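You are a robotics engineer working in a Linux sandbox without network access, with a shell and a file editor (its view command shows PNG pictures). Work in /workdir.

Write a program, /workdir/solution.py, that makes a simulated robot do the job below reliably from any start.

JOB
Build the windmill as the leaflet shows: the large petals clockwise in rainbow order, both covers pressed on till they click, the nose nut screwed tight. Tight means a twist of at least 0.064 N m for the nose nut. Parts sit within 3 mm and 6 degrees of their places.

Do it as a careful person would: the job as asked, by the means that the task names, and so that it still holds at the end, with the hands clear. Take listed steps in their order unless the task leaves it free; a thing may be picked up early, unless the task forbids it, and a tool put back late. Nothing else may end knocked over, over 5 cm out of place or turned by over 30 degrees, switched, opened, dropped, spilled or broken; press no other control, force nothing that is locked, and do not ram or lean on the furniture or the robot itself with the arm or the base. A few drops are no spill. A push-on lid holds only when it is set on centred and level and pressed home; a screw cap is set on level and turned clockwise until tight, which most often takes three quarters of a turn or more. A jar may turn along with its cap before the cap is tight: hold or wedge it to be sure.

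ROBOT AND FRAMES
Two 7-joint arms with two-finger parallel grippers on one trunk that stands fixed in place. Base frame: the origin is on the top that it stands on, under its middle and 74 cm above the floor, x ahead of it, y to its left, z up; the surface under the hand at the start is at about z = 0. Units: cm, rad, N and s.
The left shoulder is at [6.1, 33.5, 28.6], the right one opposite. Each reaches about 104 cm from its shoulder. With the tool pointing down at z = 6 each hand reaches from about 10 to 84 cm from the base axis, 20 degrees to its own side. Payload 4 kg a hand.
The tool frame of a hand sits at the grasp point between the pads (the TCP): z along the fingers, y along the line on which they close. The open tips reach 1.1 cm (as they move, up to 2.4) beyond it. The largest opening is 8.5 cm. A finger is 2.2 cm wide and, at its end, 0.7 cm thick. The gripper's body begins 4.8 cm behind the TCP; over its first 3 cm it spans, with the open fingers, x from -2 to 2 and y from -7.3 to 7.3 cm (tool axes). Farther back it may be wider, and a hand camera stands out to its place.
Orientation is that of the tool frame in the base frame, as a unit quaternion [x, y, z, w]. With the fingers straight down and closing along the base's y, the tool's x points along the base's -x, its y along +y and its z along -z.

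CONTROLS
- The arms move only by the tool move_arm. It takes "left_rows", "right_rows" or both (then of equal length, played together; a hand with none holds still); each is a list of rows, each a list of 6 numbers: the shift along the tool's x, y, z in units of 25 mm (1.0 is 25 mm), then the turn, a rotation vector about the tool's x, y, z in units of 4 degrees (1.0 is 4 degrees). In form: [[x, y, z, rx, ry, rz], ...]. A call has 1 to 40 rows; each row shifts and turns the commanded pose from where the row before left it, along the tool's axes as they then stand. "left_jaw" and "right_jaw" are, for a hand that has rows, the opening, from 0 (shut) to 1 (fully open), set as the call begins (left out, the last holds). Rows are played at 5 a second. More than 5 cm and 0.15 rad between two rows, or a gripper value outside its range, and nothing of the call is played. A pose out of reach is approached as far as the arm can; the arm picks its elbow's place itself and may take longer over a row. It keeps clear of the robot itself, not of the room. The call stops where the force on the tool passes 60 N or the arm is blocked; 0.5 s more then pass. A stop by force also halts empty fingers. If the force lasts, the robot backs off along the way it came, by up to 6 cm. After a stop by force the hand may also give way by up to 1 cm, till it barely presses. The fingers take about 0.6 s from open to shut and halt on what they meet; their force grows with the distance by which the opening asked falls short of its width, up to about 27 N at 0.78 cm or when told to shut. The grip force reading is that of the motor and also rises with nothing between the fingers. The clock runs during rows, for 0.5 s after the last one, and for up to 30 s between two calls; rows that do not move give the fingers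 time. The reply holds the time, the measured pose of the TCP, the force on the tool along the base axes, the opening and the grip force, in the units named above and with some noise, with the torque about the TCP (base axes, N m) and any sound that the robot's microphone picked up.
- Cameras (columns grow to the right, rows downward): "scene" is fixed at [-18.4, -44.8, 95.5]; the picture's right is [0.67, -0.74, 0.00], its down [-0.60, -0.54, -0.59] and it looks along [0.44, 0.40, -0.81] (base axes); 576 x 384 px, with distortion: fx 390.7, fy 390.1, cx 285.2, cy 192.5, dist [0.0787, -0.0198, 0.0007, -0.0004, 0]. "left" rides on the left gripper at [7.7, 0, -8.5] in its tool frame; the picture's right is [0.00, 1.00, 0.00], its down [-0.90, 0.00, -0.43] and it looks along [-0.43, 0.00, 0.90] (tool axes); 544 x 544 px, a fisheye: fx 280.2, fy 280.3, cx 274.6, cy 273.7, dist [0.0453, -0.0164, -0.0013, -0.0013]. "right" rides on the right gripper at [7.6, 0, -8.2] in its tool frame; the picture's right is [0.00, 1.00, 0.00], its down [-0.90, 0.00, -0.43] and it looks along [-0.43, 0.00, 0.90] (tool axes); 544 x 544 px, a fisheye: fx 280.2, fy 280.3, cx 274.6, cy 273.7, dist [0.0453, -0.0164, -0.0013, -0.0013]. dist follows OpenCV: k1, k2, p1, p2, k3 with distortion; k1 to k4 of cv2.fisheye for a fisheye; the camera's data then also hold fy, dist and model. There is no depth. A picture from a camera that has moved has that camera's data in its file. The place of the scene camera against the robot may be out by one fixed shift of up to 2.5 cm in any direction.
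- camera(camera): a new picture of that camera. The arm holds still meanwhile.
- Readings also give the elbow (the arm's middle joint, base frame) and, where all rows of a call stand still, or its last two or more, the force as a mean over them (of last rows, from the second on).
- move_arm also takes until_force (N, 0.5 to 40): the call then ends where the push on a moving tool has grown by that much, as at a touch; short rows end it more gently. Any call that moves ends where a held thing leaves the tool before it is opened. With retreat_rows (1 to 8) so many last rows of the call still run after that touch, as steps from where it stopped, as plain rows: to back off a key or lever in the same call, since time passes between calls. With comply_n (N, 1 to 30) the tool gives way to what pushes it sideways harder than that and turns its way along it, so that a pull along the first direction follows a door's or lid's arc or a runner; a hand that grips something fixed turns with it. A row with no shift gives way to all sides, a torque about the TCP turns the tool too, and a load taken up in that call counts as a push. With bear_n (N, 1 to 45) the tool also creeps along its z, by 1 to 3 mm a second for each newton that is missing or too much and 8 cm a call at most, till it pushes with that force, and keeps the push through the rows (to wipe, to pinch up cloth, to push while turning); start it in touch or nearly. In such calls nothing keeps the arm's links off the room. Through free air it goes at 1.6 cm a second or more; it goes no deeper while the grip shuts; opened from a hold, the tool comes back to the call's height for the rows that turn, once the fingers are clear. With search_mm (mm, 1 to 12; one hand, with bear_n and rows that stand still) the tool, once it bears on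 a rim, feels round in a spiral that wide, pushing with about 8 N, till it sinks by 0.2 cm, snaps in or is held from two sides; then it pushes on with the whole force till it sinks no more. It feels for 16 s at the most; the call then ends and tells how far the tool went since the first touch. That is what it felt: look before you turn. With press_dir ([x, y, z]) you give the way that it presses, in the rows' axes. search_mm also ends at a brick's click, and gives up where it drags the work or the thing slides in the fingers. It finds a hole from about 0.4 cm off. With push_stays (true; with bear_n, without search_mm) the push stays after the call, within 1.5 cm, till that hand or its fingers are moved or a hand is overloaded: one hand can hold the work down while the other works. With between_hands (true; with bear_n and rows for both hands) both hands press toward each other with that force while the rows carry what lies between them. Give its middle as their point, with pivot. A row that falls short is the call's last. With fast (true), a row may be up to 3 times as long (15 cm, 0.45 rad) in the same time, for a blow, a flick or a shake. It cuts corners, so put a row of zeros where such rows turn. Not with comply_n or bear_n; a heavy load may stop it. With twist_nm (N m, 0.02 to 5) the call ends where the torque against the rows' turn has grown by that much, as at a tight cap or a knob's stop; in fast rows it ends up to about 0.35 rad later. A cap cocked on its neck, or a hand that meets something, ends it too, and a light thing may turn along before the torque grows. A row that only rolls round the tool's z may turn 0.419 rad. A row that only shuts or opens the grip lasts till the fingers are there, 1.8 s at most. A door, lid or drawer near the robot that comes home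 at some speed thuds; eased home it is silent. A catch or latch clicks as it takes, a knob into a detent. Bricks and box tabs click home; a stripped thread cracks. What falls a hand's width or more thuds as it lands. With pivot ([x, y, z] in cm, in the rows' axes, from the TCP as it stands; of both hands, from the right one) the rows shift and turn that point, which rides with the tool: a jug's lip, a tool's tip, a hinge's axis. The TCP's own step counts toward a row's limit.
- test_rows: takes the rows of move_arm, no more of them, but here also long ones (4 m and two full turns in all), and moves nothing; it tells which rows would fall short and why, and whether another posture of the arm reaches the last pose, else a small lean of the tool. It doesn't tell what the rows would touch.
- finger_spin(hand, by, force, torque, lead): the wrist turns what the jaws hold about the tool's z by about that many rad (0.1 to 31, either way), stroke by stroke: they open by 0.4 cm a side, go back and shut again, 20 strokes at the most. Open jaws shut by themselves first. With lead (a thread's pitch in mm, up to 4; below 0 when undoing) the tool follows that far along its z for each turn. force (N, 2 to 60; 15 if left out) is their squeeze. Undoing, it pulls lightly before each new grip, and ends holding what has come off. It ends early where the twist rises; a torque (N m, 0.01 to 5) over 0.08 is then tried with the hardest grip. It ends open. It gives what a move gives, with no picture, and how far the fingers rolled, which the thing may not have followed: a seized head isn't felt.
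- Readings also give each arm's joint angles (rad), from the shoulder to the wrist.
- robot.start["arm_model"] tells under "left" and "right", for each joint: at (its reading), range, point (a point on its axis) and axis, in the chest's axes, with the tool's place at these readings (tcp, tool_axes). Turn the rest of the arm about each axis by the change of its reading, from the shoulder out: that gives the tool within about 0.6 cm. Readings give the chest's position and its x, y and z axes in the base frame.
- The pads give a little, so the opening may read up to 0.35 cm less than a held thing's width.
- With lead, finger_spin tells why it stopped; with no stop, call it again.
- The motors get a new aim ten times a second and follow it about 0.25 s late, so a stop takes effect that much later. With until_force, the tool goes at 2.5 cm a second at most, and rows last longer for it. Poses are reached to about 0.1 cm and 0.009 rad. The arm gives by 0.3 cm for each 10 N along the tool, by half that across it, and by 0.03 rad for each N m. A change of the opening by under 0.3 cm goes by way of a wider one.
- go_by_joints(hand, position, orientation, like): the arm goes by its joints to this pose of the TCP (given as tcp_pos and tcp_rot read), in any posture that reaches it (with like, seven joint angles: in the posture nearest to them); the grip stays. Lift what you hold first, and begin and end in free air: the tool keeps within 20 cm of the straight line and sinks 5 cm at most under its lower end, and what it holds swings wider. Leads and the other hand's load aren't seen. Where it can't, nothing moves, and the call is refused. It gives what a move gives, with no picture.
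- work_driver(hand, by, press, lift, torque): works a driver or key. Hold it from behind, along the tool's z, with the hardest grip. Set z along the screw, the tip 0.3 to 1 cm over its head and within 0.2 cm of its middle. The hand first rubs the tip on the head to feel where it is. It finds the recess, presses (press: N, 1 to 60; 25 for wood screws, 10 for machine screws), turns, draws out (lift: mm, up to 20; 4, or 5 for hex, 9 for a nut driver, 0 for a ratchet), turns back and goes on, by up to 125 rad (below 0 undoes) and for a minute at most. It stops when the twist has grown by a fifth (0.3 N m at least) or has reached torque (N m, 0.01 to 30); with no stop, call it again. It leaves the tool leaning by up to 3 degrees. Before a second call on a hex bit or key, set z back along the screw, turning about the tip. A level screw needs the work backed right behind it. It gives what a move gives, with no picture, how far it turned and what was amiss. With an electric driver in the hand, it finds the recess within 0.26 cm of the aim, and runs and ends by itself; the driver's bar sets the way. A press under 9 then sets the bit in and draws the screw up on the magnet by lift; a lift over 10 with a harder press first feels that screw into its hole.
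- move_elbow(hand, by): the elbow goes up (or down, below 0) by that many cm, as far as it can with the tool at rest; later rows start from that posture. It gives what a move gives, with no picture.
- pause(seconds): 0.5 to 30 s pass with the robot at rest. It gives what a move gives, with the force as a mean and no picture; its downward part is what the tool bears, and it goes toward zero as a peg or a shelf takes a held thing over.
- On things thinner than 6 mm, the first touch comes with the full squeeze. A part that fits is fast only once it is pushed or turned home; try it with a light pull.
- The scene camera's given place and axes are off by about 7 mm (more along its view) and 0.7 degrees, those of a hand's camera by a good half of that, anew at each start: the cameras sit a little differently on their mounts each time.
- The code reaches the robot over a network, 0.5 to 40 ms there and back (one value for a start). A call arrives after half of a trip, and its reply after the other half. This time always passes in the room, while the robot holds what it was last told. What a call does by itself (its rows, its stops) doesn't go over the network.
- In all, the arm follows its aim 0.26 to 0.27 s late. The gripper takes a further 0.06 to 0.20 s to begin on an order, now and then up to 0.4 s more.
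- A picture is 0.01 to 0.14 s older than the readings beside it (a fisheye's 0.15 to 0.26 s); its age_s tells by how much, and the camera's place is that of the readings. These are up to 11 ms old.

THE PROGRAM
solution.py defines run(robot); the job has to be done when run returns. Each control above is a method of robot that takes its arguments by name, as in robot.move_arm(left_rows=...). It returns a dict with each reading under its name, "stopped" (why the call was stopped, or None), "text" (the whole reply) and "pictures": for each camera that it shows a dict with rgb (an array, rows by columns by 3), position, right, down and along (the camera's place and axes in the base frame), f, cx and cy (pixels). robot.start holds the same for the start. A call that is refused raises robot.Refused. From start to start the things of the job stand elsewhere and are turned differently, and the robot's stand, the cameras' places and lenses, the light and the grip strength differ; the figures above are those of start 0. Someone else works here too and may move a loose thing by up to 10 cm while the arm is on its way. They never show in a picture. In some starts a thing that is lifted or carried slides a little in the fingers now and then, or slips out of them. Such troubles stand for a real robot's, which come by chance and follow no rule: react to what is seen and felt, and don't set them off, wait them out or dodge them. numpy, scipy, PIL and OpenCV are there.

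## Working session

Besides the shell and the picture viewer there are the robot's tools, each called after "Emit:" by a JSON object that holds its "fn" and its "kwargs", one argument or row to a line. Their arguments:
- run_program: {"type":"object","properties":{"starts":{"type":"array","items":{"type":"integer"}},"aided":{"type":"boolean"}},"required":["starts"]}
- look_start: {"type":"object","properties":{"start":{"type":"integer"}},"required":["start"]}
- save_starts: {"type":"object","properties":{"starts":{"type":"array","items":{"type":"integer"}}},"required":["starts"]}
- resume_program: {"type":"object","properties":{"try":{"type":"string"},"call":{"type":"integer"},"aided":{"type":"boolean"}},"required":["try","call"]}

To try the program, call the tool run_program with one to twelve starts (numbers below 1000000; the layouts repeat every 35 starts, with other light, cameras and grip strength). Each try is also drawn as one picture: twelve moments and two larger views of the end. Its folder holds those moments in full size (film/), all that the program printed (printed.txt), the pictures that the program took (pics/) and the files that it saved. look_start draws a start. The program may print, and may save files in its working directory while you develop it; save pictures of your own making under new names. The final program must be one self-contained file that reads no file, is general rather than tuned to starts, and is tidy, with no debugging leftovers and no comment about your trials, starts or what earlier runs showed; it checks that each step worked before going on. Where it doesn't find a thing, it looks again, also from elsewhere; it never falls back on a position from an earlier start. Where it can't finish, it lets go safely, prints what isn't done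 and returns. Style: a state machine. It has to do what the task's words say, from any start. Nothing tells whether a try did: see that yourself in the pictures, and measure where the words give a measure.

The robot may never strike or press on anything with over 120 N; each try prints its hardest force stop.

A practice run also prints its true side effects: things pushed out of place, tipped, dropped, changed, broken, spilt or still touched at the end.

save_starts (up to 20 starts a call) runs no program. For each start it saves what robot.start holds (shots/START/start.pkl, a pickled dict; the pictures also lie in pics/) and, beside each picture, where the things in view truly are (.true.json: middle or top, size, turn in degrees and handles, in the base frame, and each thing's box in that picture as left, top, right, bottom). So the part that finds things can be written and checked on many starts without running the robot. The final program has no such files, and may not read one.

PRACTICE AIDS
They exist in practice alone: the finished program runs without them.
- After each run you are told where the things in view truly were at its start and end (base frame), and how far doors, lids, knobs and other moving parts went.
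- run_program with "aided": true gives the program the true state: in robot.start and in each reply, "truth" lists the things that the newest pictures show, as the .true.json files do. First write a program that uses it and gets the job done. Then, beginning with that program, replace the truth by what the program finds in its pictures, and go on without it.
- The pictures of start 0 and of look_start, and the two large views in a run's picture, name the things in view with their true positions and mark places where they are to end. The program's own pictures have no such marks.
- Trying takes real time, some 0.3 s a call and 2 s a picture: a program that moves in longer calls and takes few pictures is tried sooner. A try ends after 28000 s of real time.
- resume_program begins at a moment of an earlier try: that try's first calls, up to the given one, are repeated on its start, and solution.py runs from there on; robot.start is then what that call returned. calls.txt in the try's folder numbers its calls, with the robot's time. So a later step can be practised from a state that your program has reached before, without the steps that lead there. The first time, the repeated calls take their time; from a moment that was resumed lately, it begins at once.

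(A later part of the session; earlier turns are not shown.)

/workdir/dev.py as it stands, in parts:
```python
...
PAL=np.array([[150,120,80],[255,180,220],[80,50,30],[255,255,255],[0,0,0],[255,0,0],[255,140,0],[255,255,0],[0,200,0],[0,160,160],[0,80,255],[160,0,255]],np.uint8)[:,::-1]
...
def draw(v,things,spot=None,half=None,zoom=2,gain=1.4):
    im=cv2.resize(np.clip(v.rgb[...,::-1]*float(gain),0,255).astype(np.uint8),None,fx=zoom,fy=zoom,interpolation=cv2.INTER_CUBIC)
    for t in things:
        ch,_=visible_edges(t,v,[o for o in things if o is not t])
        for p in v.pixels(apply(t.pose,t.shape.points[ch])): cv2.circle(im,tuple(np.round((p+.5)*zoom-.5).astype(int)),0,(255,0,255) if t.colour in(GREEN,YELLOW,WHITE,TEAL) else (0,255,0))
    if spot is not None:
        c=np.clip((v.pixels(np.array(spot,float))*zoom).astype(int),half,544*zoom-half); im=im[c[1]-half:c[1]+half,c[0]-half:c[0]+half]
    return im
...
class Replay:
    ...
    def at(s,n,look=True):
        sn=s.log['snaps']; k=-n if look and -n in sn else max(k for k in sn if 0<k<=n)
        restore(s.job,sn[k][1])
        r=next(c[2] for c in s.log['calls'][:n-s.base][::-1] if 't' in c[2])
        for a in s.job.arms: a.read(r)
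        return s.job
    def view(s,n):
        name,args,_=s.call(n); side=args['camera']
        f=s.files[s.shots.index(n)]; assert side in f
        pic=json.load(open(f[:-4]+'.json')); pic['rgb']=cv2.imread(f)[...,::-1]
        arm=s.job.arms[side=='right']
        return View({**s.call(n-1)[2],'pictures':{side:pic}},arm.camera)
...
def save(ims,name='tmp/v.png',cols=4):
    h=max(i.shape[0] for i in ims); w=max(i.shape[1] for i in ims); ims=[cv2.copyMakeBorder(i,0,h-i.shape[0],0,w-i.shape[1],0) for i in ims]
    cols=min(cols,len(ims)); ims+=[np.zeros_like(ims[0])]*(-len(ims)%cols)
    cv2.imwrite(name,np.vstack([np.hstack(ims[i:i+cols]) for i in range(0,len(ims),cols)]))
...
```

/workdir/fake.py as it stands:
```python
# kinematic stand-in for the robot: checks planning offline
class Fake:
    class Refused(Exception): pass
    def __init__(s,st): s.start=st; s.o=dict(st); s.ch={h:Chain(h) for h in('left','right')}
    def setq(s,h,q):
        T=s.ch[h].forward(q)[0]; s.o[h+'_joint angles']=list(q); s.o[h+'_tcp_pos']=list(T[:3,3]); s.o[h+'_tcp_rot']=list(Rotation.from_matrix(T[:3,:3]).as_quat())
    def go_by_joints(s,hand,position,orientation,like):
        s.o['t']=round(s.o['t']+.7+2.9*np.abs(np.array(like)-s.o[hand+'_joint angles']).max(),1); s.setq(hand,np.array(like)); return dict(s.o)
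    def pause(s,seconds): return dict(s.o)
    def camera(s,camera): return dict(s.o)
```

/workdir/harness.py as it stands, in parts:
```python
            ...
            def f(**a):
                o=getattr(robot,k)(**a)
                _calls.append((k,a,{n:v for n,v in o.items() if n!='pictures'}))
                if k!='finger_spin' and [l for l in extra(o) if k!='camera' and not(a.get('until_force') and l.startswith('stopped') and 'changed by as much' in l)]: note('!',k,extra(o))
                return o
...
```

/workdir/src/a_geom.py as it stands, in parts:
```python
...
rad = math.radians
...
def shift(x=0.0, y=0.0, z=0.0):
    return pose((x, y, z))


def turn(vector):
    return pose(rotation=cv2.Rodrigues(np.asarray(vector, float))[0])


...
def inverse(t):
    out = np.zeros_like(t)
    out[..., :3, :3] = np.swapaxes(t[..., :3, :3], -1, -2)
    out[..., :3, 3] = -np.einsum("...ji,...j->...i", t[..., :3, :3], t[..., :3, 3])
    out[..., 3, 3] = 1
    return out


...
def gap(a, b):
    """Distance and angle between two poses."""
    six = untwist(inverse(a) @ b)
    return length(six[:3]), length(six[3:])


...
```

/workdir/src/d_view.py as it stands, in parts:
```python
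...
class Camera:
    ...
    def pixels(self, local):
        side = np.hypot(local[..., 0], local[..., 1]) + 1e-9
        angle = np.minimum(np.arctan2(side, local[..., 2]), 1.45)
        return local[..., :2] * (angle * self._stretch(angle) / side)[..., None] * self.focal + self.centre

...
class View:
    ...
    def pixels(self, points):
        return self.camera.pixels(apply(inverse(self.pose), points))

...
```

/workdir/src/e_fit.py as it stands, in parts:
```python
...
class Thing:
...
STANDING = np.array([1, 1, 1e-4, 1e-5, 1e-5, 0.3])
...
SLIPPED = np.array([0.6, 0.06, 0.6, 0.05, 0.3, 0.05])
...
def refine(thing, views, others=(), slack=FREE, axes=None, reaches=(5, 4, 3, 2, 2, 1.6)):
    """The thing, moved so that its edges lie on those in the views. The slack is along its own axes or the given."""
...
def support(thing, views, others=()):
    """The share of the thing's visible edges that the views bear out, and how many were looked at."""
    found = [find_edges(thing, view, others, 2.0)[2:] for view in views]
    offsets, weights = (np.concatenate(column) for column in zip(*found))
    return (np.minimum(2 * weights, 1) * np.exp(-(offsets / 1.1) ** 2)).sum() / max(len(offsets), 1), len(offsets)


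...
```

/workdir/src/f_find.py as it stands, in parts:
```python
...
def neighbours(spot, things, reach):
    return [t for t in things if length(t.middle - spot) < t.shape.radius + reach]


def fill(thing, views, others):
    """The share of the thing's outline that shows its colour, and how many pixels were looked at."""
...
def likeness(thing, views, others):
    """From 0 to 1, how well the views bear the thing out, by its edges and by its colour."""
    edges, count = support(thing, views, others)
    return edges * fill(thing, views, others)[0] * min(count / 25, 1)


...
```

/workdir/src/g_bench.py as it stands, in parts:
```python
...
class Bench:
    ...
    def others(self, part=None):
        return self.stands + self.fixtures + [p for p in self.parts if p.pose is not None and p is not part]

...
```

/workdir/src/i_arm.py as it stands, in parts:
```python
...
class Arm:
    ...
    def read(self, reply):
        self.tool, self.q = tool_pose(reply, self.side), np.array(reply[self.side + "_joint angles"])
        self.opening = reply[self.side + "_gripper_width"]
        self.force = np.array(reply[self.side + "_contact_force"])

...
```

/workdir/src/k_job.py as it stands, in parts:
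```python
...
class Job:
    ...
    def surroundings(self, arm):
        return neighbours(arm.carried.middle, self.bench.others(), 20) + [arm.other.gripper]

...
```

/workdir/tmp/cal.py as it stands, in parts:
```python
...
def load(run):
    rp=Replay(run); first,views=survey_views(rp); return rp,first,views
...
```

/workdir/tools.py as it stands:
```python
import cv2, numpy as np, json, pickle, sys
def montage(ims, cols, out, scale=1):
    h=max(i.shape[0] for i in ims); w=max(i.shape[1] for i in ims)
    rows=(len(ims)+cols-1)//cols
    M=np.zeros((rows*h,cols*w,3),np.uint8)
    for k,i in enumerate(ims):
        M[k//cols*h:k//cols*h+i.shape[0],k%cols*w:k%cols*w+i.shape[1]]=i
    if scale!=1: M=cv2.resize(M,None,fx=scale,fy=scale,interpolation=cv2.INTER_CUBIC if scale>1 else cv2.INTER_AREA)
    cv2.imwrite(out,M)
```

View /workdir/tmp/v.png

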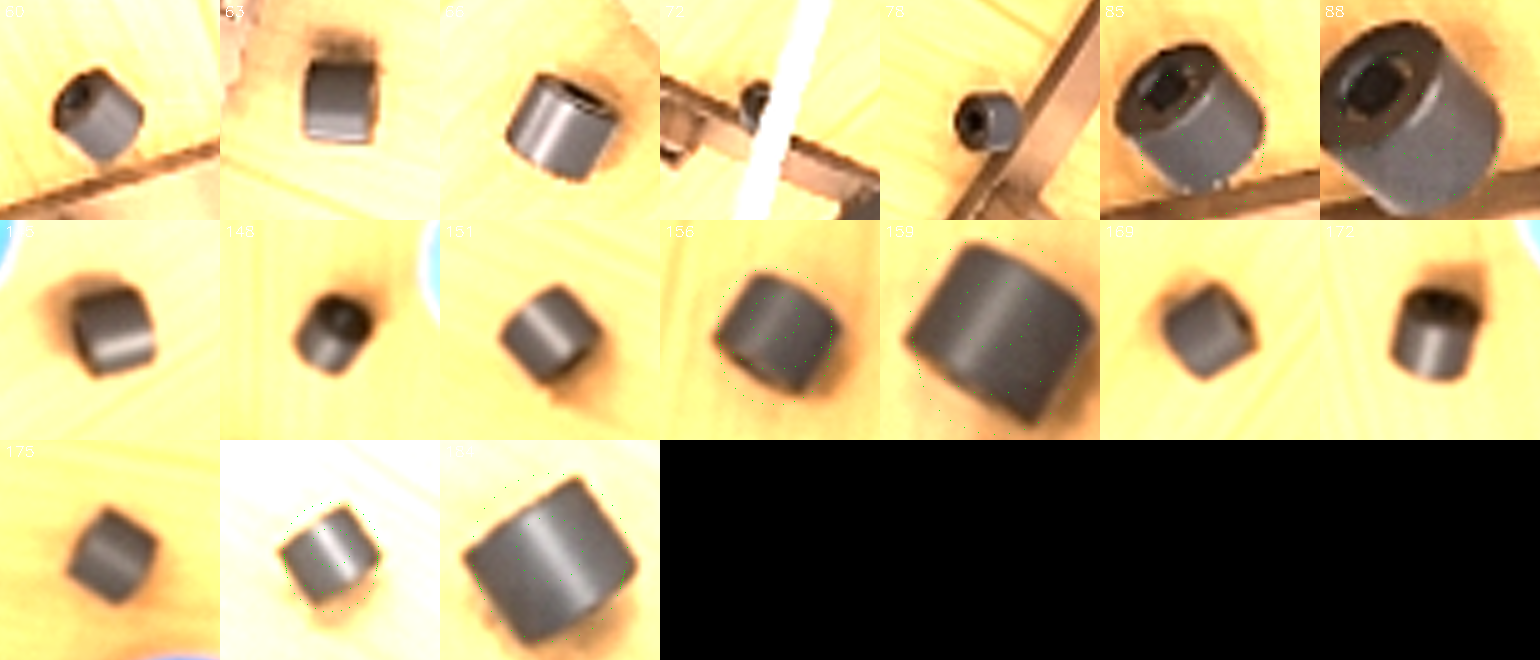

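```bash
cd /workdir && sed -n 1,158p src/d_view.py; cat > tmp/t25.py <<'E'
exec(open('dev.py').read())
ims=[]
for run,ns,spot in (('026_start21',(60,63,66),(30.8,12.4,.8)),('026_start21',(85,88),(30.8,12.4,.8)),('026_start22',(145,148,151),(29.3,-28.8,.8)),('026_start22',(156,159),(29.3,-28.8,.8)),('026_start22',(169,172,175),(29.3,-28.8,.8))):
    rp=Replay(run); job=rp.at(ns[-1]); vs=[rp.view(n) for n in ns]; c=job.bench.parts[0]; others=neighbours(np.array(spot),job.bench.others(c),8)
    out=[]
    for a in range(0,180,15):
        ax=shift(*spot[:2],.88)@turn(Z*rad(a)); f=refine(c.at(ax@turn(X*np.pi/2)@shift(z=-.7)),vs,others,STANDING,ax)
        out.append((likeness(f,vs,others),support(f,vs,others)[0],fill(f,vs,others)[0],f))
    out.sort(key=lambda o:-o[0]); f=out[0][3]; u=refine(c.at(shift(*spot[:2])),vs,others,STANDING)
    print(run,ns,np.round([o[0] for o in out],2),np.round(out[0][1:3],2),f.middle,'upright %.2f'%likeness(u,vs,others))
    for v in vs:
        ims.append(draw(v,[f],spot,100,5,1.5)); p=(v.pixels(np.array(spot))*5).astype(int); big=cv2.resize(PAL[v.colours],None,fx=5,fy=5,interpolation=0); ims.append(big[p[1]-100:p[1]+100,p[0]-100:p[0]+100])
save(ims,cols=8)
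E
python3 tmp/t25.py
```

```text
# ----------------------------------------------------------------------------------------------
# Pictures
# ----------------------------------------------------------------------------------------------

CAMERA_AXES = turn(-Y * rad(25.5)) @ turn(Z * np.pi / 2)

COLOURS = WOOD, GLARE, BROWN, WHITE, BLACK, RED, ORANGE, YELLOW, GREEN, TEAL, BLUE, PURPLE = range(12)
# Each colour as a line in the plane of log(red / green) and log(blue / green), both taken against the wood.
TINTS = {WOOD: ((0.06, -0.14), (-0.1, 0.24)), WHITE: ((-0.2, 0.39), (-0.3, 0.52)),
         RED: ((0.35, 0.42), (1.05, 0.3)), ORANGE: ((0.25, 0.02), (0.45, -0.8)),
         YELLOW: ((-0.14, -0.33), (-0.08, -1.6)), GREEN: ((-0.65, 0.0), (-1.1, -0.6)),
         TEAL: ((-0.62, 0.42), (-1.7, 0.33)), BLUE: ((-0.5, 0.8), (-1.1, 1.05)), PURPLE: ((0.0, 0.85), (0.3, 1.35))}
AKIN = {WHITE: (WHITE, BLACK, GLARE), BLACK: (BLACK, BROWN, WHITE), BROWN: (BROWN, BLACK),
        YELLOW: (YELLOW, GLARE), ORANGE: (ORANGE, GLARE)}


@lru_cache(maxsize=None)
def tint_table():
    """The nearest colour for tints from -2 to 2, in hundredths."""
    stretch = np.array([1.4, 1.0])
    grid = (np.stack(np.mgrid[0:401, 0:401], -1) / 100 - 2) * stretch
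    distances = []
    for a, b in np.array(list(TINTS.values())) * stretch:
        along = np.clip((grid - a) @ (b - a) / ((b - a) @ (b - a)), 0, 1)
        distances.append(length(grid - a - along[..., None] * (b - a)))
    return np.array(list(TINTS), np.uint8)[np.argmin(distances, 0)]


def tool_pose(reply, side):
    return pose(reply[side + "_tcp_pos"], Rotation.from_quat(reply[side + "_tcp_rot"]).as_matrix())


class Camera:
    """A fisheye hand camera: its lens, and where it sits on the tool."""

    def __init__(self, reply, side):
        picture = reply["pictures"][side]
        self.side = side
        self.focal = np.array([picture["f"], picture["fy"]])
        self.centre = np.array([picture["cx"], picture["cy"]])
        self.lens = np.asarray(picture["dist"], float)[:4]
        self.size = np.array(np.shape(picture["rgb"])[1::-1])
        self.mount = moved(CAMERA_AXES, apply(inverse(tool_pose(reply, side)), picture["position"]))
        self.wood = np.median(np.asarray(picture["rgb"])[40:290, 90:454].reshape(-1, 3), 0)
        self.grid = np.stack(np.meshgrid(*map(np.arange, self.size)), -1)

    def _stretch(self, angle):
        return 1 + angle ** 2 * np.polyval(self.lens[::-1], angle ** 2)

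    def pixels(self, local):
        side = np.hypot(local[..., 0], local[..., 1]) + 1e-9
        angle = np.minimum(np.arctan2(side, local[..., 2]), 1.45)
        return local[..., :2] * (angle * self._stretch(angle) / side)[..., None] * self.focal + self.centre

    def rays(self, pixels):
        flat = (np.asarray(pixels, float) - self.centre) / self.focal
        bent = length(flat) + 1e-9
        angle = bent
        for _ in range(6):
            angle = bent / self._stretch(angle)
        return np.concatenate([flat * (np.sin(angle) / bent)[..., None], np.cos(angle)[..., None]], -1)

    def inside(self, pixels, border=4):
        square = ((pixels > border) & (pixels < self.size - border)).all(-1)
        return square & (length((pixels - self.centre) / self.focal) < 1.13)


class View:
    """One picture, with the pose of the tool that carried the camera."""

    def __init__(self, reply, camera):
        picture = reply["pictures"][camera.side]
        u, _, vt = np.linalg.svd(np.array([picture["right"], picture["down"], picture["along"]], float).T)
        self.camera = camera
        self.tool = pose(reply[camera.side + "_tcp_pos"], u @ vt @ CAMERA_AXES[:3, :3].T)
        self.opening = reply[camera.side + "_gripper_width"]
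        self.rgb = np.asarray(picture["rgb"])
        self.masks = {}

    @property
    def pose(self):
        return self.tool @ self.camera.mount

    @property
    def eye(self):
        return self.pose[:3, 3]

    @property
    @lru_cache(maxsize=14)
    def smooth(self):
        return cv2.GaussianBlur(self.rgb.astype(np.float32), (0, 0), 0.6)

    @cached_property
    def colours(self):
        logs = np.log((self.smooth + 8) / (self.camera.wood + 8))
        tint = np.clip(np.round((logs[..., ::2] - logs[..., 1:2] + 2) * 100), 0, 400).astype(int)
        colours = tint_table()[tint[..., 0], tint[..., 1]]
        colours[(colours == WOOD) & (logs[..., 1] < -0.2) & (tint[..., 1] > 208)] = BROWN
        colours[(colours == WHITE) & (logs[..., 1] < -0.35)] = BLACK
        wooden = colours == WOOD
        if wooden.any():
            colours[wooden & (logs[..., 1] > np.percentile(logs[wooden, 1], 70) + 0.25)] = GLARE
        return colours

    def showing(self, colour):
        """The pixels that may belong to a thing of this colour."""
        return np.isin(COLOURS, AKIN.get(colour, colour))[self.colours]

    def silhouette(self, shape, place, grow=0):
        mask = np.zeros(self.rgb.shape[:2], np.uint8)
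        outlines = [self.pixels(apply(place, blade)) for blade in shape.blades]
        outlines += [cv2.convexHull(self.pixels(apply(place, f)).astype(np.float32))[:, 0] for f in shape.frames]
        for outline in outlines:
            cv2.fillPoly(mask, [np.round(outline * 8).astype(np.int32)], 1, shift=3)
        return grown(mask, grow)

    def covered(self, things):
        """The pixels that these things take up."""
        bits = np.packbits(np.zeros(self.rgb.shape[:2], bool), axis=1)
        for thing in things:
            key = thing.shape, thing.pose.round(1).tobytes()
            if key not in self.masks:
                self.masks[key] = np.packbits(self.silhouette(thing.shape, thing.pose, 1), axis=1)
            bits |= self.masks[key]
        return np.unpackbits(bits, axis=1, count=self.rgb.shape[1]).view(bool)

    @cached_property
    def blind(self):
        """The pixels outside the lens or on the camera's own gripper."""
        return self.silhouette(gripper_in_view(self.opening), self.tool, 3) | ~self.camera.inside(self.camera.grid)

    def pixels(self, points):
        return self.camera.pixels(apply(inverse(self.pose), points))

    def rays(self, pixels):
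        return self.camera.rays(pixels) @ self.pose[:3, :3].T

    def on_level(self, pixels, z):
        rays, eye = self.rays(pixels), self.eye
        return eye + rays * ((z - eye[2]) / np.minimum(rays[..., 2], -1e-3))[..., None]


def sample(image, pixels):
    flat = pixels.reshape(len(pixels), -1, 2).astype(np.float32)
    out = cv2.remap(image, flat[..., 0], flat[..., 1], cv2.INTER_LINEAR, borderMode=cv2.BORDER_REPLICATE)
    return out.reshape(pixels.shape[:-1] + image.shape[2:])


def lookup(image, pixels):
    at = np.clip(np.round(pixels).astype(int), 0, np.array(image.shape[1::-1]) - 1)
    return image[at[..., 1], at[..., 0]]


def grown(mask, by):
    disc = cv2.getStructuringElement(cv2.MORPH_ELLIPSE, (2 * abs(by) + 1,) * 2)
    return (cv2.dilate if by > 0 else cv2.erode)(mask.astype(np.uint8), disc) > 0
026_start21 (60, 63, 66) [0.7  0.7  0.7  0.67 0.48 0.47 0.45 0.4  0.38 0.37 0.34 0.29] [0.75 0.94] [31.107 12.331  0.88 ] upright 0.38
026_start21 (85, 88) [0.65 0.65 0.35 0.35 0.34 0.33 0.31 0.3  0.3  0.3  0.29 0.28] [0.69 0.94] [31.08  12.365  0.88 ] upright 0.27
026_start22 (145, 148, 151) [0.63 0.59 0.56 0.54 0.47 0.44 0.42 0.41 0.37 0.37 0.36 0.34] [0.71 0.89] [ 29.371 -28.78    0.88 ] upright 0.39
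026_start22 (156, 159) [0.64 0.63 0.61 0.56 0.55 0.5  0.42 0.39 0.38 0.31 0.27 0.25] [0.65 0.98] [ 29.381 -28.836   0.88 ] upright 0.37
026_start22 (169, 172, 175) [0.52 0.52 0.51 0.51 0.47 0.45 0.45 0.41 0.38 0.36 0.33 0.31] [0.58 0.89] [ 29.35  -28.802   0.88 ] upright 0.40
```

View /workdir/tmp/v.png

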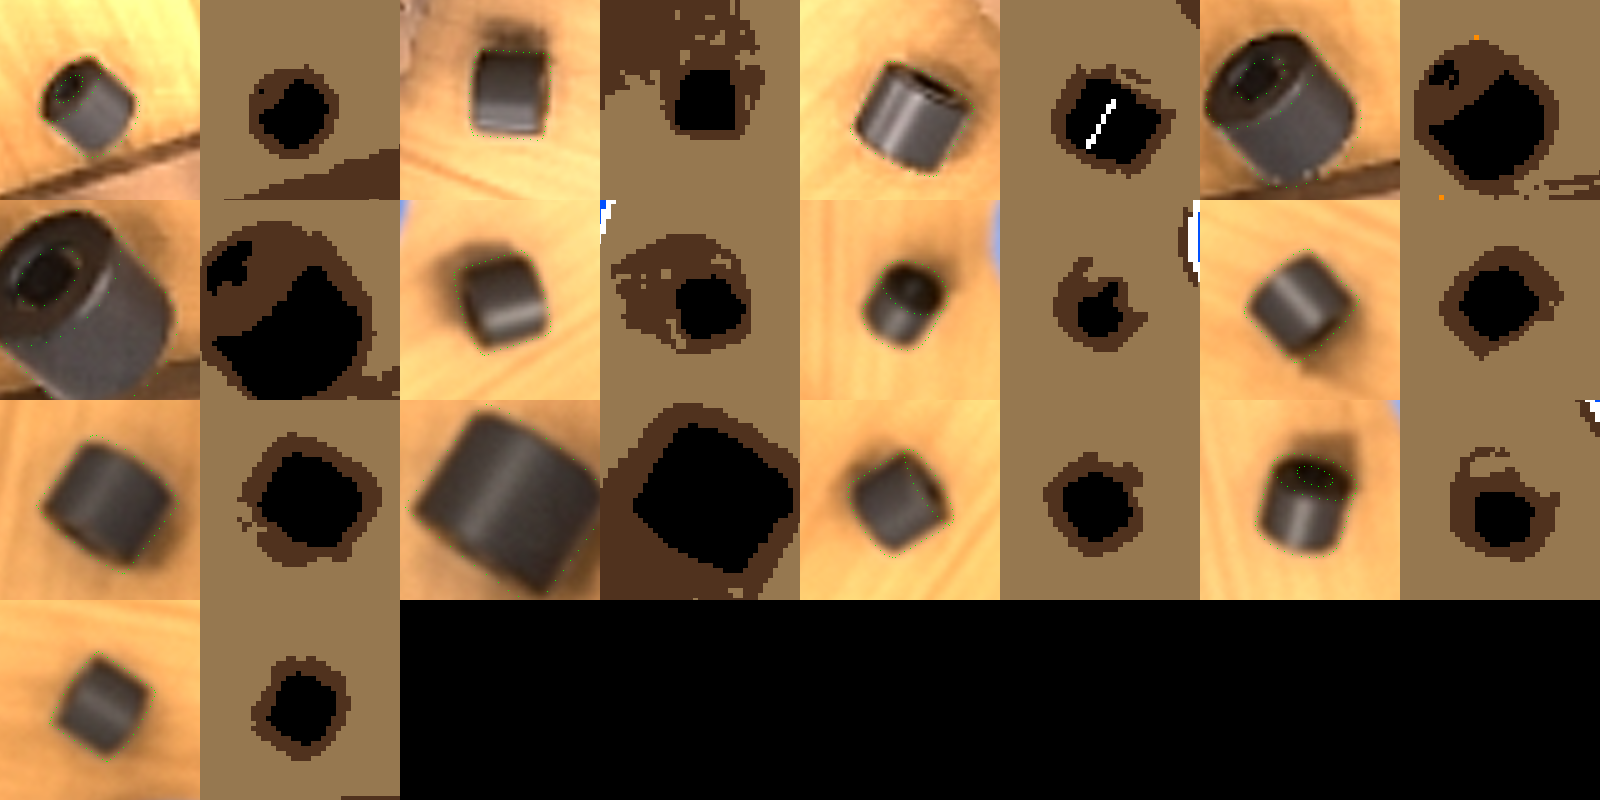

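```bash
cd /workdir && sed -n '/^\[7[3-9][0-9] /,/^\[957 /p' runs/026_start23/notes.txt | grep -v "RECOVER\|in seat\|rest?" | cut -c1-170 | head -60; cat > tmp/t26.py <<'E'
exec(open('dev.py').read())
ims=[]
rp=Replay('026_start23')
for n in [k for k in rp.shots if 820<=k<=825 or 881<=k<=885 or 1010<=k<=1014]:
    job=rp.at(n); v=rp.view(n); a=next(a for a in job.arms if a.load); c=a.carried
    im=draw(v,[c],c.middle,230,3,1.2); cv2.putText(im,str(n),(4,16),0,.5,(255,255,255)); ims.append(im)
save(ims,cols=3)
E
python3 tmp/t26.py
```

```text
[735 1358] confirm 0.58 230 0.72 [ 0.08 -0.01 -0.02 0. -0.01 0.01]
[741 1365] shut 0.17 of 0.2
[745 1368] hold [0.48 0.02 0.01] True 0.60 0.17
[752 1387] find_hold 2 0.63 [-0. -0.04 0.04 0. 0.01 -0. ]
[752 1387] HAND_OVER
[762 1412] find_hold 2 0.73 [-0.03 -0.07 0.19 0.02 0.03 0.02]
[768 1420] shut 1.23 of 1.17
[773 1428] hold [0.82 0.02 0.04] False 0.89 1.23
[773 1428] INSERT
[774 1431] ! go_by_joints ['heard: thud', 'stopped (left hand): the held thing left the tool; the commanded pose is now the measured one']
[774 1431] TROUBLE it has slipped out of the fingers
[774 1431] SEARCH
[785 1458] found small petal 1 [ 63.166 -27.691 1.139] 2.59
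[785 1458] INSPECT
[797 1485] hub 0.67 -0.004 [0 0 0]
[797 1485] seated? small hub 0.67 1847 [ 0.03 0.05 -0.03] [ 0.01 -0. -0. ]
[797 1485] PLAN small petal 1  right cost 15.3 w 1.2 dir [-0. -0. -1.] [ 63. -28. 1.]
[806 1507] confirm 0.79 412 0.81 [ 0.01 -0. -0.03 0.01 -0.01 0. ]
[811 1513] shut 1.21 of 1.2
[815 1517] hold [0.91 0.04 0.01] False 0.91 1.21
[815 1517] HAND_OVER
[825 1538] find_hold 2 0.15 [ 1.28 -0.01 1.12 0. 0.56 -0.02]
[825 1538] TROUBLE it is not seen between the hands
[831 1545] hold [0.01 0. 0.06] False 0.10 1.21
[839 1563] find_hold 2 0.10 [ 1.11 0.02 1.26 -0. 0.71 0. ]
[839 1563] LAY_DOWN
[842 1577] rest True [ 0.08 0.11 -0.02 -0. -0. -0. ]
[846 1581] SEARCH
[855 1598] found small petal 1 [ 47.763 -22.001 1.331] 2.3
[855 1598] PLAN small petal 1  left cost 15.0 w 1.2 dir [-0. -0. -1.] [ 48. -22. 1.]
[865 1622] confirm 0.80 407 0.86 [-0.01 0.05 0. 0. 0. -0. ]
[871 1628] shut 1.17 of 1.2
[875 1632] hold [0.92 0.01 0.01] False 0.92 1.17
[875 1632] HAND_OVER
[885 1666] find_hold 2 0.24 [ 0.06 -0.06 -0.06 0.01 0. -0. ]
[885 1666] TROUBLE it is not seen between the hands
[891 1673] hold [0.05 0.01 0. ] False 0.05 1.17
[895 1680] find_hold 2 0.27 [ 0.05 -0.03 -0.06 0.01 0.03 0. ]
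[895 1680] LAY_DOWN
[898 1698] rest True [-0.03 -0.03 -0.13 0. -0. 0. ]
[902 1702] SEARCH
[913 1726] found small petal 1 [ 39.088 -32.822 1.357] 2.29
[913 1726] PLAN small petal 1  right cost 15.4 w 1.2 dir [-0. -0.87 -0.5 ] [ 39. -33. 1.]
[920 1745] confirm 0.94 334 0.94 [ 0.01 -0.01 -0. 0. 0. 0. ]
[926 1751] shut 1.22 of 1.2
[930 1755] hold [0.92 0.03 0.02] False 0.93 1.22
[930 1755] HAND_OVER
[940 1781] find_hold 2 0.45 [ 0.04 -0.02 -0.01 -0. -0.02 0.01]
[946 1789] shut 1.23 of 1.17
[952 1797] hold [0.33 0.07 0. ] False 0.36 1.23
[956 1810] find_hold 2 0.45 [-0.03 -0.02 -0.07 0.02 0. 0. ]
[956 1810] INSERT
[957 1815] FORCED transit small petal 1 [ 25.5 -23.2 21.3]
```

View /workdir/tmp/v.png

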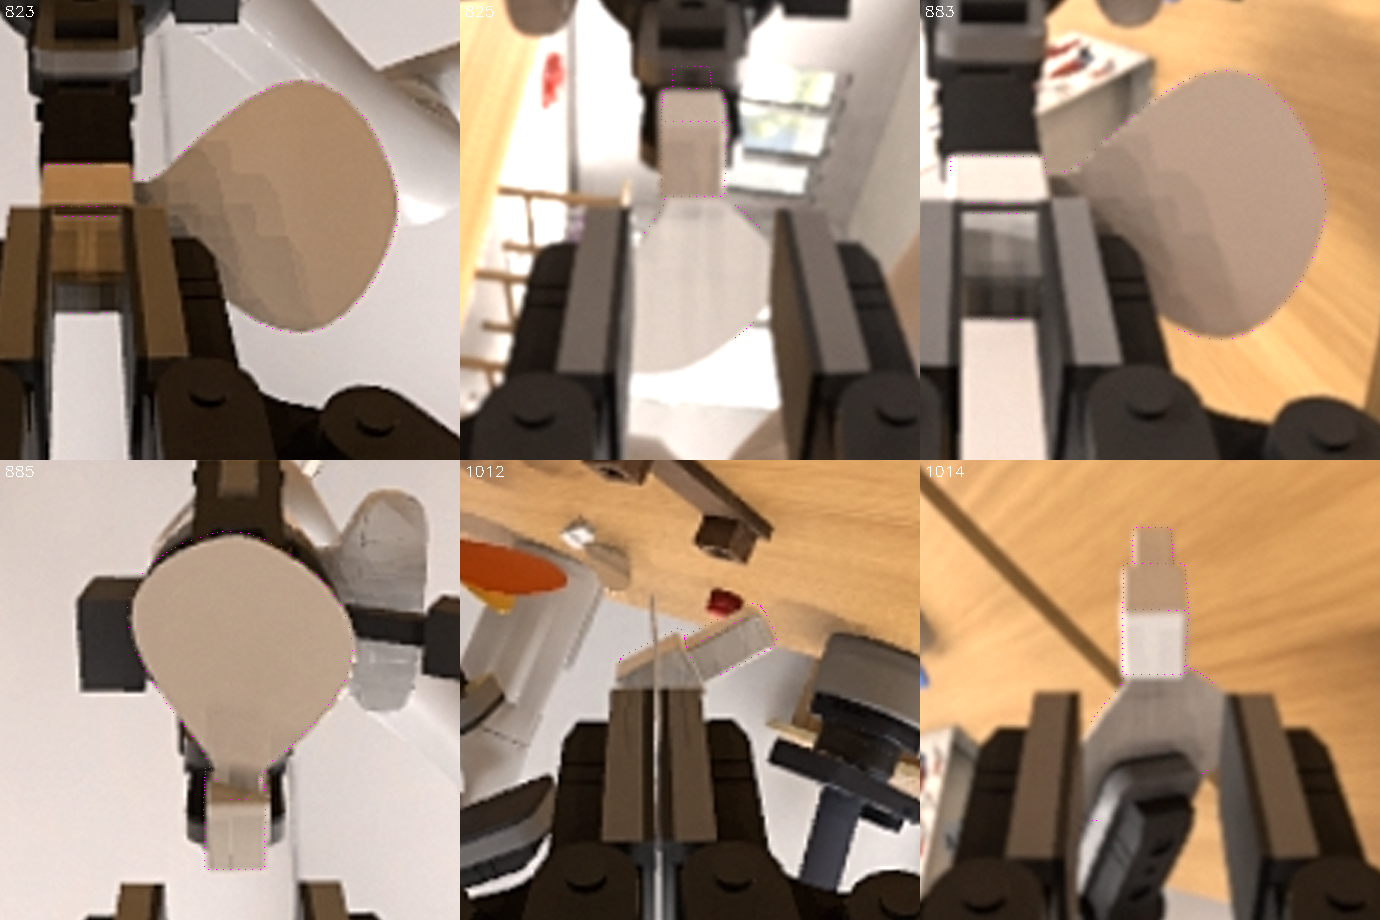

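```bash
cd /workdir && cat > tmp/t27.py <<'E'
exec(open('dev.py').read())
rnd=np.random.default_rng(0)
def plain(t): return Thing(t.name,t.shape,None,t.pose)
for run in sys.argv[1:]:
    rp=Replay(run)
    for l in open(rp.dir+'/notes.txt'):
        m=_re.match(r'\[(\d+) \d+\] (find_hold|hold) (.*)',l)
        if not m: continue
        n=int(m[1]); ns=[k for k in rp.shots if k<=n][-(2 if m[2]=='find_hold' else 1):]
        job=rp.at(ns[-1]); a=next((a for a in job.arms if a.load),None)
        if not a or a.load.colour!=WHITE or 'hidden' in l: continue
        vs=[rp.view(k) for k in ns]; others=job.surroundings(a)+([a.gripper] if len(ns)>1 else []); pads=a.tool@shift(z=1.6); c=a.carried
        f=refine(c,vs,others,SLIPPED,pads); g=refine(plain(c),vs,others,SLIPPED,pads)
        wrong=[support(refine(plain(c.at(pads@shift(*rnd.choice([-1,1],3)*[.8,0,.8])@turn(Y*rnd.normal()*.3)@inverse(pads)@c.pose)),vs,others,SLIPPED,pads),vs,others)[0] for _ in range(4)]
        print(run[4:],n,m[2][:4],c.name[:7],a.grip.width,'col %.2f plain %.2f (%d) d %.2f %.2f'%(likeness(f,vs,others),*support(g,vs,others),gap(f.pose,c.pose)[0],gap(g.pose,c.pose)[0]),'wrong %.2f'%max(wrong))
E
python3 tmp/t27.py 026_start23 026_start20 021_start2 021_start18 021_start17
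```

```text
start23 144 hold large h 2.2 col 0.70 plain 0.74 (582) d 0.08 0.06 wrong 0.38
start23 225 hold large h 2.2 col 0.79 plain 0.79 (565) d 0.09 0.06 wrong 0.64
start23 229 hold large h 2.2 col 0.80 plain 0.81 (563) d 0.06 0.05 wrong 0.42
start23 232 hold large h 2.2 col 0.80 plain 0.81 (564) d 0.05 0.05 wrong 0.53
start23 745 hold small p 0.2 col 0.51 plain 0.87 (140) d 0.08 0.11 wrong 0.29
start23 752 find small p 0.2 col 0.63 plain 0.83 (303) d 0.05 0.05 wrong 0.23
start23 762 find small p 0.2 col 0.73 plain 0.79 (276) d 0.09 0.10 wrong 0.28
start23 773 hold small p 1.17 col 0.89 plain 0.89 (95) d 0.07 0.09 wrong 0.22
start23 815 hold small p 1.2 col 0.91 plain 0.93 (116) d 0.04 0.04 wrong 0.57
start23 825 find small p 1.2 col 0.08 plain 0.77 (209) d 0.05 0.04 wrong 0.53
start23 831 hold small p 1.2 col 0.01 plain 0.92 (116) d 0.11 0.06 wrong 0.91
start23 839 find small p 1.2 col 0.06 plain 0.78 (229) d 0.09 0.05 wrong 0.36
start23 875 hold small p 1.2 col 0.92 plain 0.96 (110) d 0.04 0.04 wrong 0.60
start23 885 find small p 1.2 col 0.24 plain 0.78 (266) d 0.10 0.10 wrong 0.22
start23 891 hold small p 1.2 col 0.05 plain 0.83 (112) d 0.04 0.03 wrong 0.84
start23 895 find small p 1.2 col 0.27 plain 0.78 (291) d 0.11 0.16 wrong 0.35
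start23 930 hold small p 1.2 col 0.92 plain 0.89 (122) d 0.10 0.13 wrong 0.37
start23 940 find small p 1.2 col 0.45 plain 0.82 (212) d 0.03 0.03 wrong 0.30
start23 952 hold small p 1.17 col 0.36 plain 0.93 (40) d 0.14 0.19 wrong 0.67
start23 956 find small p 1.17 col 0.45 plain 0.86 (193) d 0.08 0.09 wrong 0.38
start23 998 hold small p 0.2 col 0.88 plain 0.90 (76) d 0.24 0.14 wrong 0.37
start23 1004 find small p 0.2 col 0.50 plain 0.81 (264) d 0.14 0.13 wrong 0.23
start23 1014 find small p 0.2 col 0.20 plain 0.78 (164) d 0.09 0.10 wrong 0.23
start20 173 hold small p 0.2 col 0.75 plain 0.87 (140) d 0.11 0.09 wrong 0.18
start20 197 hold large h 2.2 col 0.79 plain 0.78 (543) d 0.07 0.05 wrong 0.38
start20 200 hold large h 2.2 col 0.77 plain 0.77 (539) d 0.06 0.04 wrong 0.40
start20 203 hold large h 2.2 col 0.76 plain 0.76 (539) d 0.05 0.03 wrong 0.39
start20 641 hold small p 0.2 col 0.79 plain 0.85 (120) d 0.13 0.11 wrong 0.25
start20 651 find small p 0.2 col 0.46 plain 0.70 (219) d 0.20 0.19 wrong 0.40
start20 660 hold small p 1.17 col 0.38 plain 0.70 (39) d 0.09 0.09 wrong 0.70
start20 666 find small p 1.17 col 0.46 plain 0.68 (149) d 0.08 0.07 wrong 0.37
start20 713 hold small p 1.2 col 0.99 plain 0.98 (68) d 0.05 0.04 wrong 0.57
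start20 724 find small p 1.2 col 0.79 plain 0.83 (221) d 0.07 0.08 wrong 0.27
start20 734 hold small p 1.17 col 0.78 plain 0.85 (91) d 0.09 0.10 wrong 0.84
start20 784 find small p 0.2 col 0.88 plain 0.92 (130) d 0.11 0.11 wrong 0.22
start20 793 hold small p 1.17 col 0.91 plain 0.91 (91) d 0.12 0.12 wrong 0.91
start20 799 hold small p 1.17 col 0.92 plain 0.93 (91) d 0.12 0.13 wrong 0.37
start20 802 hold small p 1.17 col 0.92 plain 0.92 (90) d 0.09 0.10 wrong 0.40
start20 839 find small p 0.2 col 0.87 plain 0.86 (113) d 0.17 0.13 wrong 0.34
start20 851 hold small p 1.17 col 0.91 plain 0.89 (41) d 0.14 0.20 wrong 0.80
start20 932 find small p 0.2 col 0.77 plain 0.76 (114) d 0.08 0.08 wrong 0.34
start20 943 hold small p 1.17 col 0.85 plain 0.84 (39) d 0.16 0.18 wrong 0.65
start20 947 hold small p 1.17 col 0.77 plain 0.82 (39) d 0.22 0.14 wrong 0.79
start20 950 hold small p 1.17 col 0.80 plain 0.83 (38) d 0.30 0.30 wrong 0.84
start20 988 find small p 0.2 col 0.80 plain 0.83 (134) d 0.08 0.08 wrong 0.31
start20 999 hold small p 1.17 col 0.66 plain 0.74 (95) d 0.03 0.03 wrong 0.38
start20 1004 hold small p 1.17 col 0.87 plain 0.86 (98) d 0.16 0.16 wrong 0.46
start20 1008 find small p 1.17 col 0.85 plain 0.85 (235) d 0.18 0.17 wrong 0.19
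start20 1011 hold small p 1.17 col 0.92 plain 0.91 (97) d 0.01 0.02 wrong 0.38
start2 110 hold small p 0.2 col 0.77 plain 0.85 (139) d 0.10 0.09 wrong 0.24
start2 137 hold large h 2.2 col 0.80 plain 0.80 (548) d 0.05 0.06 wrong 0.41
start2 140 hold large h 2.2 col 0.78 plain 0.80 (548) d 0.02 0.03 wrong 0.44
start2 143 hold large h 2.2 col 0.78 plain 0.78 (546) d 0.03 0.03 wrong 0.52
start2 472 hold small p 0.2 col 0.82 plain 0.84 (114) d 0.18 0.13 wrong 0.40
start2 481 find small p 0.2 col 0.73 plain 0.71 (243) d 0.13 0.13 wrong 0.36
start2 492 hold small p 1.17 col 0.80 plain 0.84 (93) d 0.11 0.12 wrong 0.27
start2 497 hold small p 1.17 col 0.93 plain 0.91 (92) d 0.04 0.07 wrong 0.19
start2 500 hold small p 1.17 col 0.90 plain 0.90 (93) d 0.05 0.10 wrong 0.39
start2 526 hold small p 1.2 col 0.43 plain 0.92 (61) d 0.12 0.08 wrong 0.74
start2 533 find small p 1.2 col 0.55 plain 0.74 (219) d 0.07 0.10 wrong 0.34
start2 545 find small p 1.2 col 0.68 plain 0.89 (219) d 0.02 0.03 wrong 0.51
start2 555 hold small p 1.17 col 0.90 plain 0.90 (92) d 0.04 0.06 wrong 0.90
start2 559 hold small p 1.17 col 0.88 plain 0.90 (92) d 0.02 0.05 wrong 0.91
start2 562 hold small p 1.17 col 0.90 plain 0.90 (91) d 0.07 0.02 wrong 0.90
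start2 589 hold small p 1.2 col 0.82 plain 0.82 (146) d 0.10 0.11 wrong 0.54
start2 600 find small p 1.2 col 0.75 plain 0.75 (236) d 0.02 0.02 wrong 0.28
start2 612 hold small p 1.17 col 0.75 plain 0.85 (41) d 0.07 0.08 wrong 0.85
start2 616 hold small p 1.17 col 0.60 plain 0.77 (41) d 0.17 0.22 wrong 0.84
start2 619 hold small p 1.17 col 0.74 plain 0.76 (39) d 0.14 0.22 wrong 0.79
start18 114 hold large h 2.2 col 0.79 plain 0.79 (549) d 0.03 0.01 wrong 0.24
start18 118 hold large h 2.2 col 0.78 plain 0.77 (548) d 0.02 0.01 wrong 0.27
start18 121 hold large h 2.2 col 0.78 plain 0.77 (548) d 0.02 0.01 wrong 0.42
start18 456 hold small p 0.2 col 0.83 plain 0.90 (111) d 0.09 0.08 wrong 0.19
start18 466 find small p 0.2 col 0.81 plain 0.80 (222) d 0.17 0.15 wrong 0.32
start18 478 hold small p 1.17 col 0.91 plain 0.95 (43) d 0.12 0.18 wrong 0.96
start18 482 hold small p 1.17 col 0.93 plain 0.92 (43) d 0.07 0.10 wrong 0.82
start18 485 hold small p 1.17 col 0.81 plain 0.85 (37) d 0.03 0.03 wrong 0.83
start18 533 hold small p 0.2 col 0.78 plain 0.79 (137) d 0.20 0.11 wrong 0.30
start18 542 find small p 0.2 col 0.79 plain 0.80 (267) d 0.38 0.37 wrong 0.26
start18 550 hold small p 1.17 col 0.90 plain 0.90 (96) d 0.08 0.08 wrong 0.46
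start18 555 hold small p 1.17 col 0.91 plain 0.90 (95) d 0.02 0.03 wrong 0.59
start18 558 hold small p 1.17 col 0.89 plain 0.89 (95) d 0.00 0.01 wrong 0.33
start18 583 hold small p 0.2 col 0.72 plain 0.73 (138) d 0.08 0.06 wrong 0.78
start18 595 find small p 0.2 col 0.76 plain 0.80 (242) d 0.09 0.10 wrong 0.23
start18 606 hold small p 1.17 col 0.77 plain 0.91 (43) d 0.04 0.05 wrong 0.90
start18 610 hold small p 1.17 col 0.80 plain 0.82 (41) d 0.29 0.31 wrong 0.81
start18 613 hold small p 1.17 col 0.76 plain 0.80 (39) d 0.28 0.45 wrong 0.83
start18 621 find small p 1.17 col 0.82 plain 0.86 (187) d 0.15 0.14 wrong 0.45
start17 175 hold small p 0.2 col 0.55 plain 0.72 (138) d 0.19 0.19 wrong 0.50
start17 225 hold large h 2.2 col 0.78 plain 0.79 (555) d 0.04 0.03 wrong 0.36
start17 228 hold large h 2.2 col 0.79 plain 0.80 (554) d 0.02 0.02 wrong 0.48
start17 231 hold large h 2.2 col 0.77 plain 0.77 (555) d 0.01 0.00 wrong 0.39
start17 553 hold small p 0.2 col 0.49 plain 0.85 (139) d 0.02 0.04 wrong 0.41
start17 561 find small p 0.2 col 0.46 plain 0.81 (327) d 0.08 0.07 wrong 0.30
start17 573 find small p 0.2 col 0.80 plain 0.84 (276) d 0.05 0.05 wrong 0.29
start17 582 hold small p 1.17 col 0.89 plain 0.89 (94) d 0.06 0.07 wrong 0.88
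start17 587 hold small p 1.17 col 0.86 plain 0.88 (95) d 0.03 0.05 wrong 0.26
start17 590 hold small p 1.17 col 0.89 plain 0.89 (96) d 0.02 0.03 wrong 0.88
start17 620 hold small p 1.17 col 0.92 plain 0.92 (90) d 0.10 0.12 wrong 0.91
start17 626 find small p 1.17 col 0.75 plain 0.86 (200) d 0.08 0.10 wrong 0.39
start17 630 hold small p 1.17 col 0.85 plain 0.86 (89) d 0.06 0.07 wrong 0.86
start17 633 hold small p 1.17 col 0.88 plain 0.88 (89) d 0.04 0.07 wrong 0.88
start17 659 hold small p 0.2 col 0.72 plain 0.74 (114) d 0.28 0.04 wrong 0.55
start17 668 find small p 0.2 col 0.82 plain 0.86 (219) d 0.06 0.05 wrong 0.40
start17 678 hold small p 1.17 col 0.86 plain 0.90 (43) d 0.11 0.10 wrong 0.89
start17 681 hold small p 1.17 col 0.78 plain 0.85 (43) d 0.02 0.02 wrong 0.70
start17 684 hold small p 1.17 col 0.68 plain 0.77 (36) d 0.11 0.07 wrong 0.64
```

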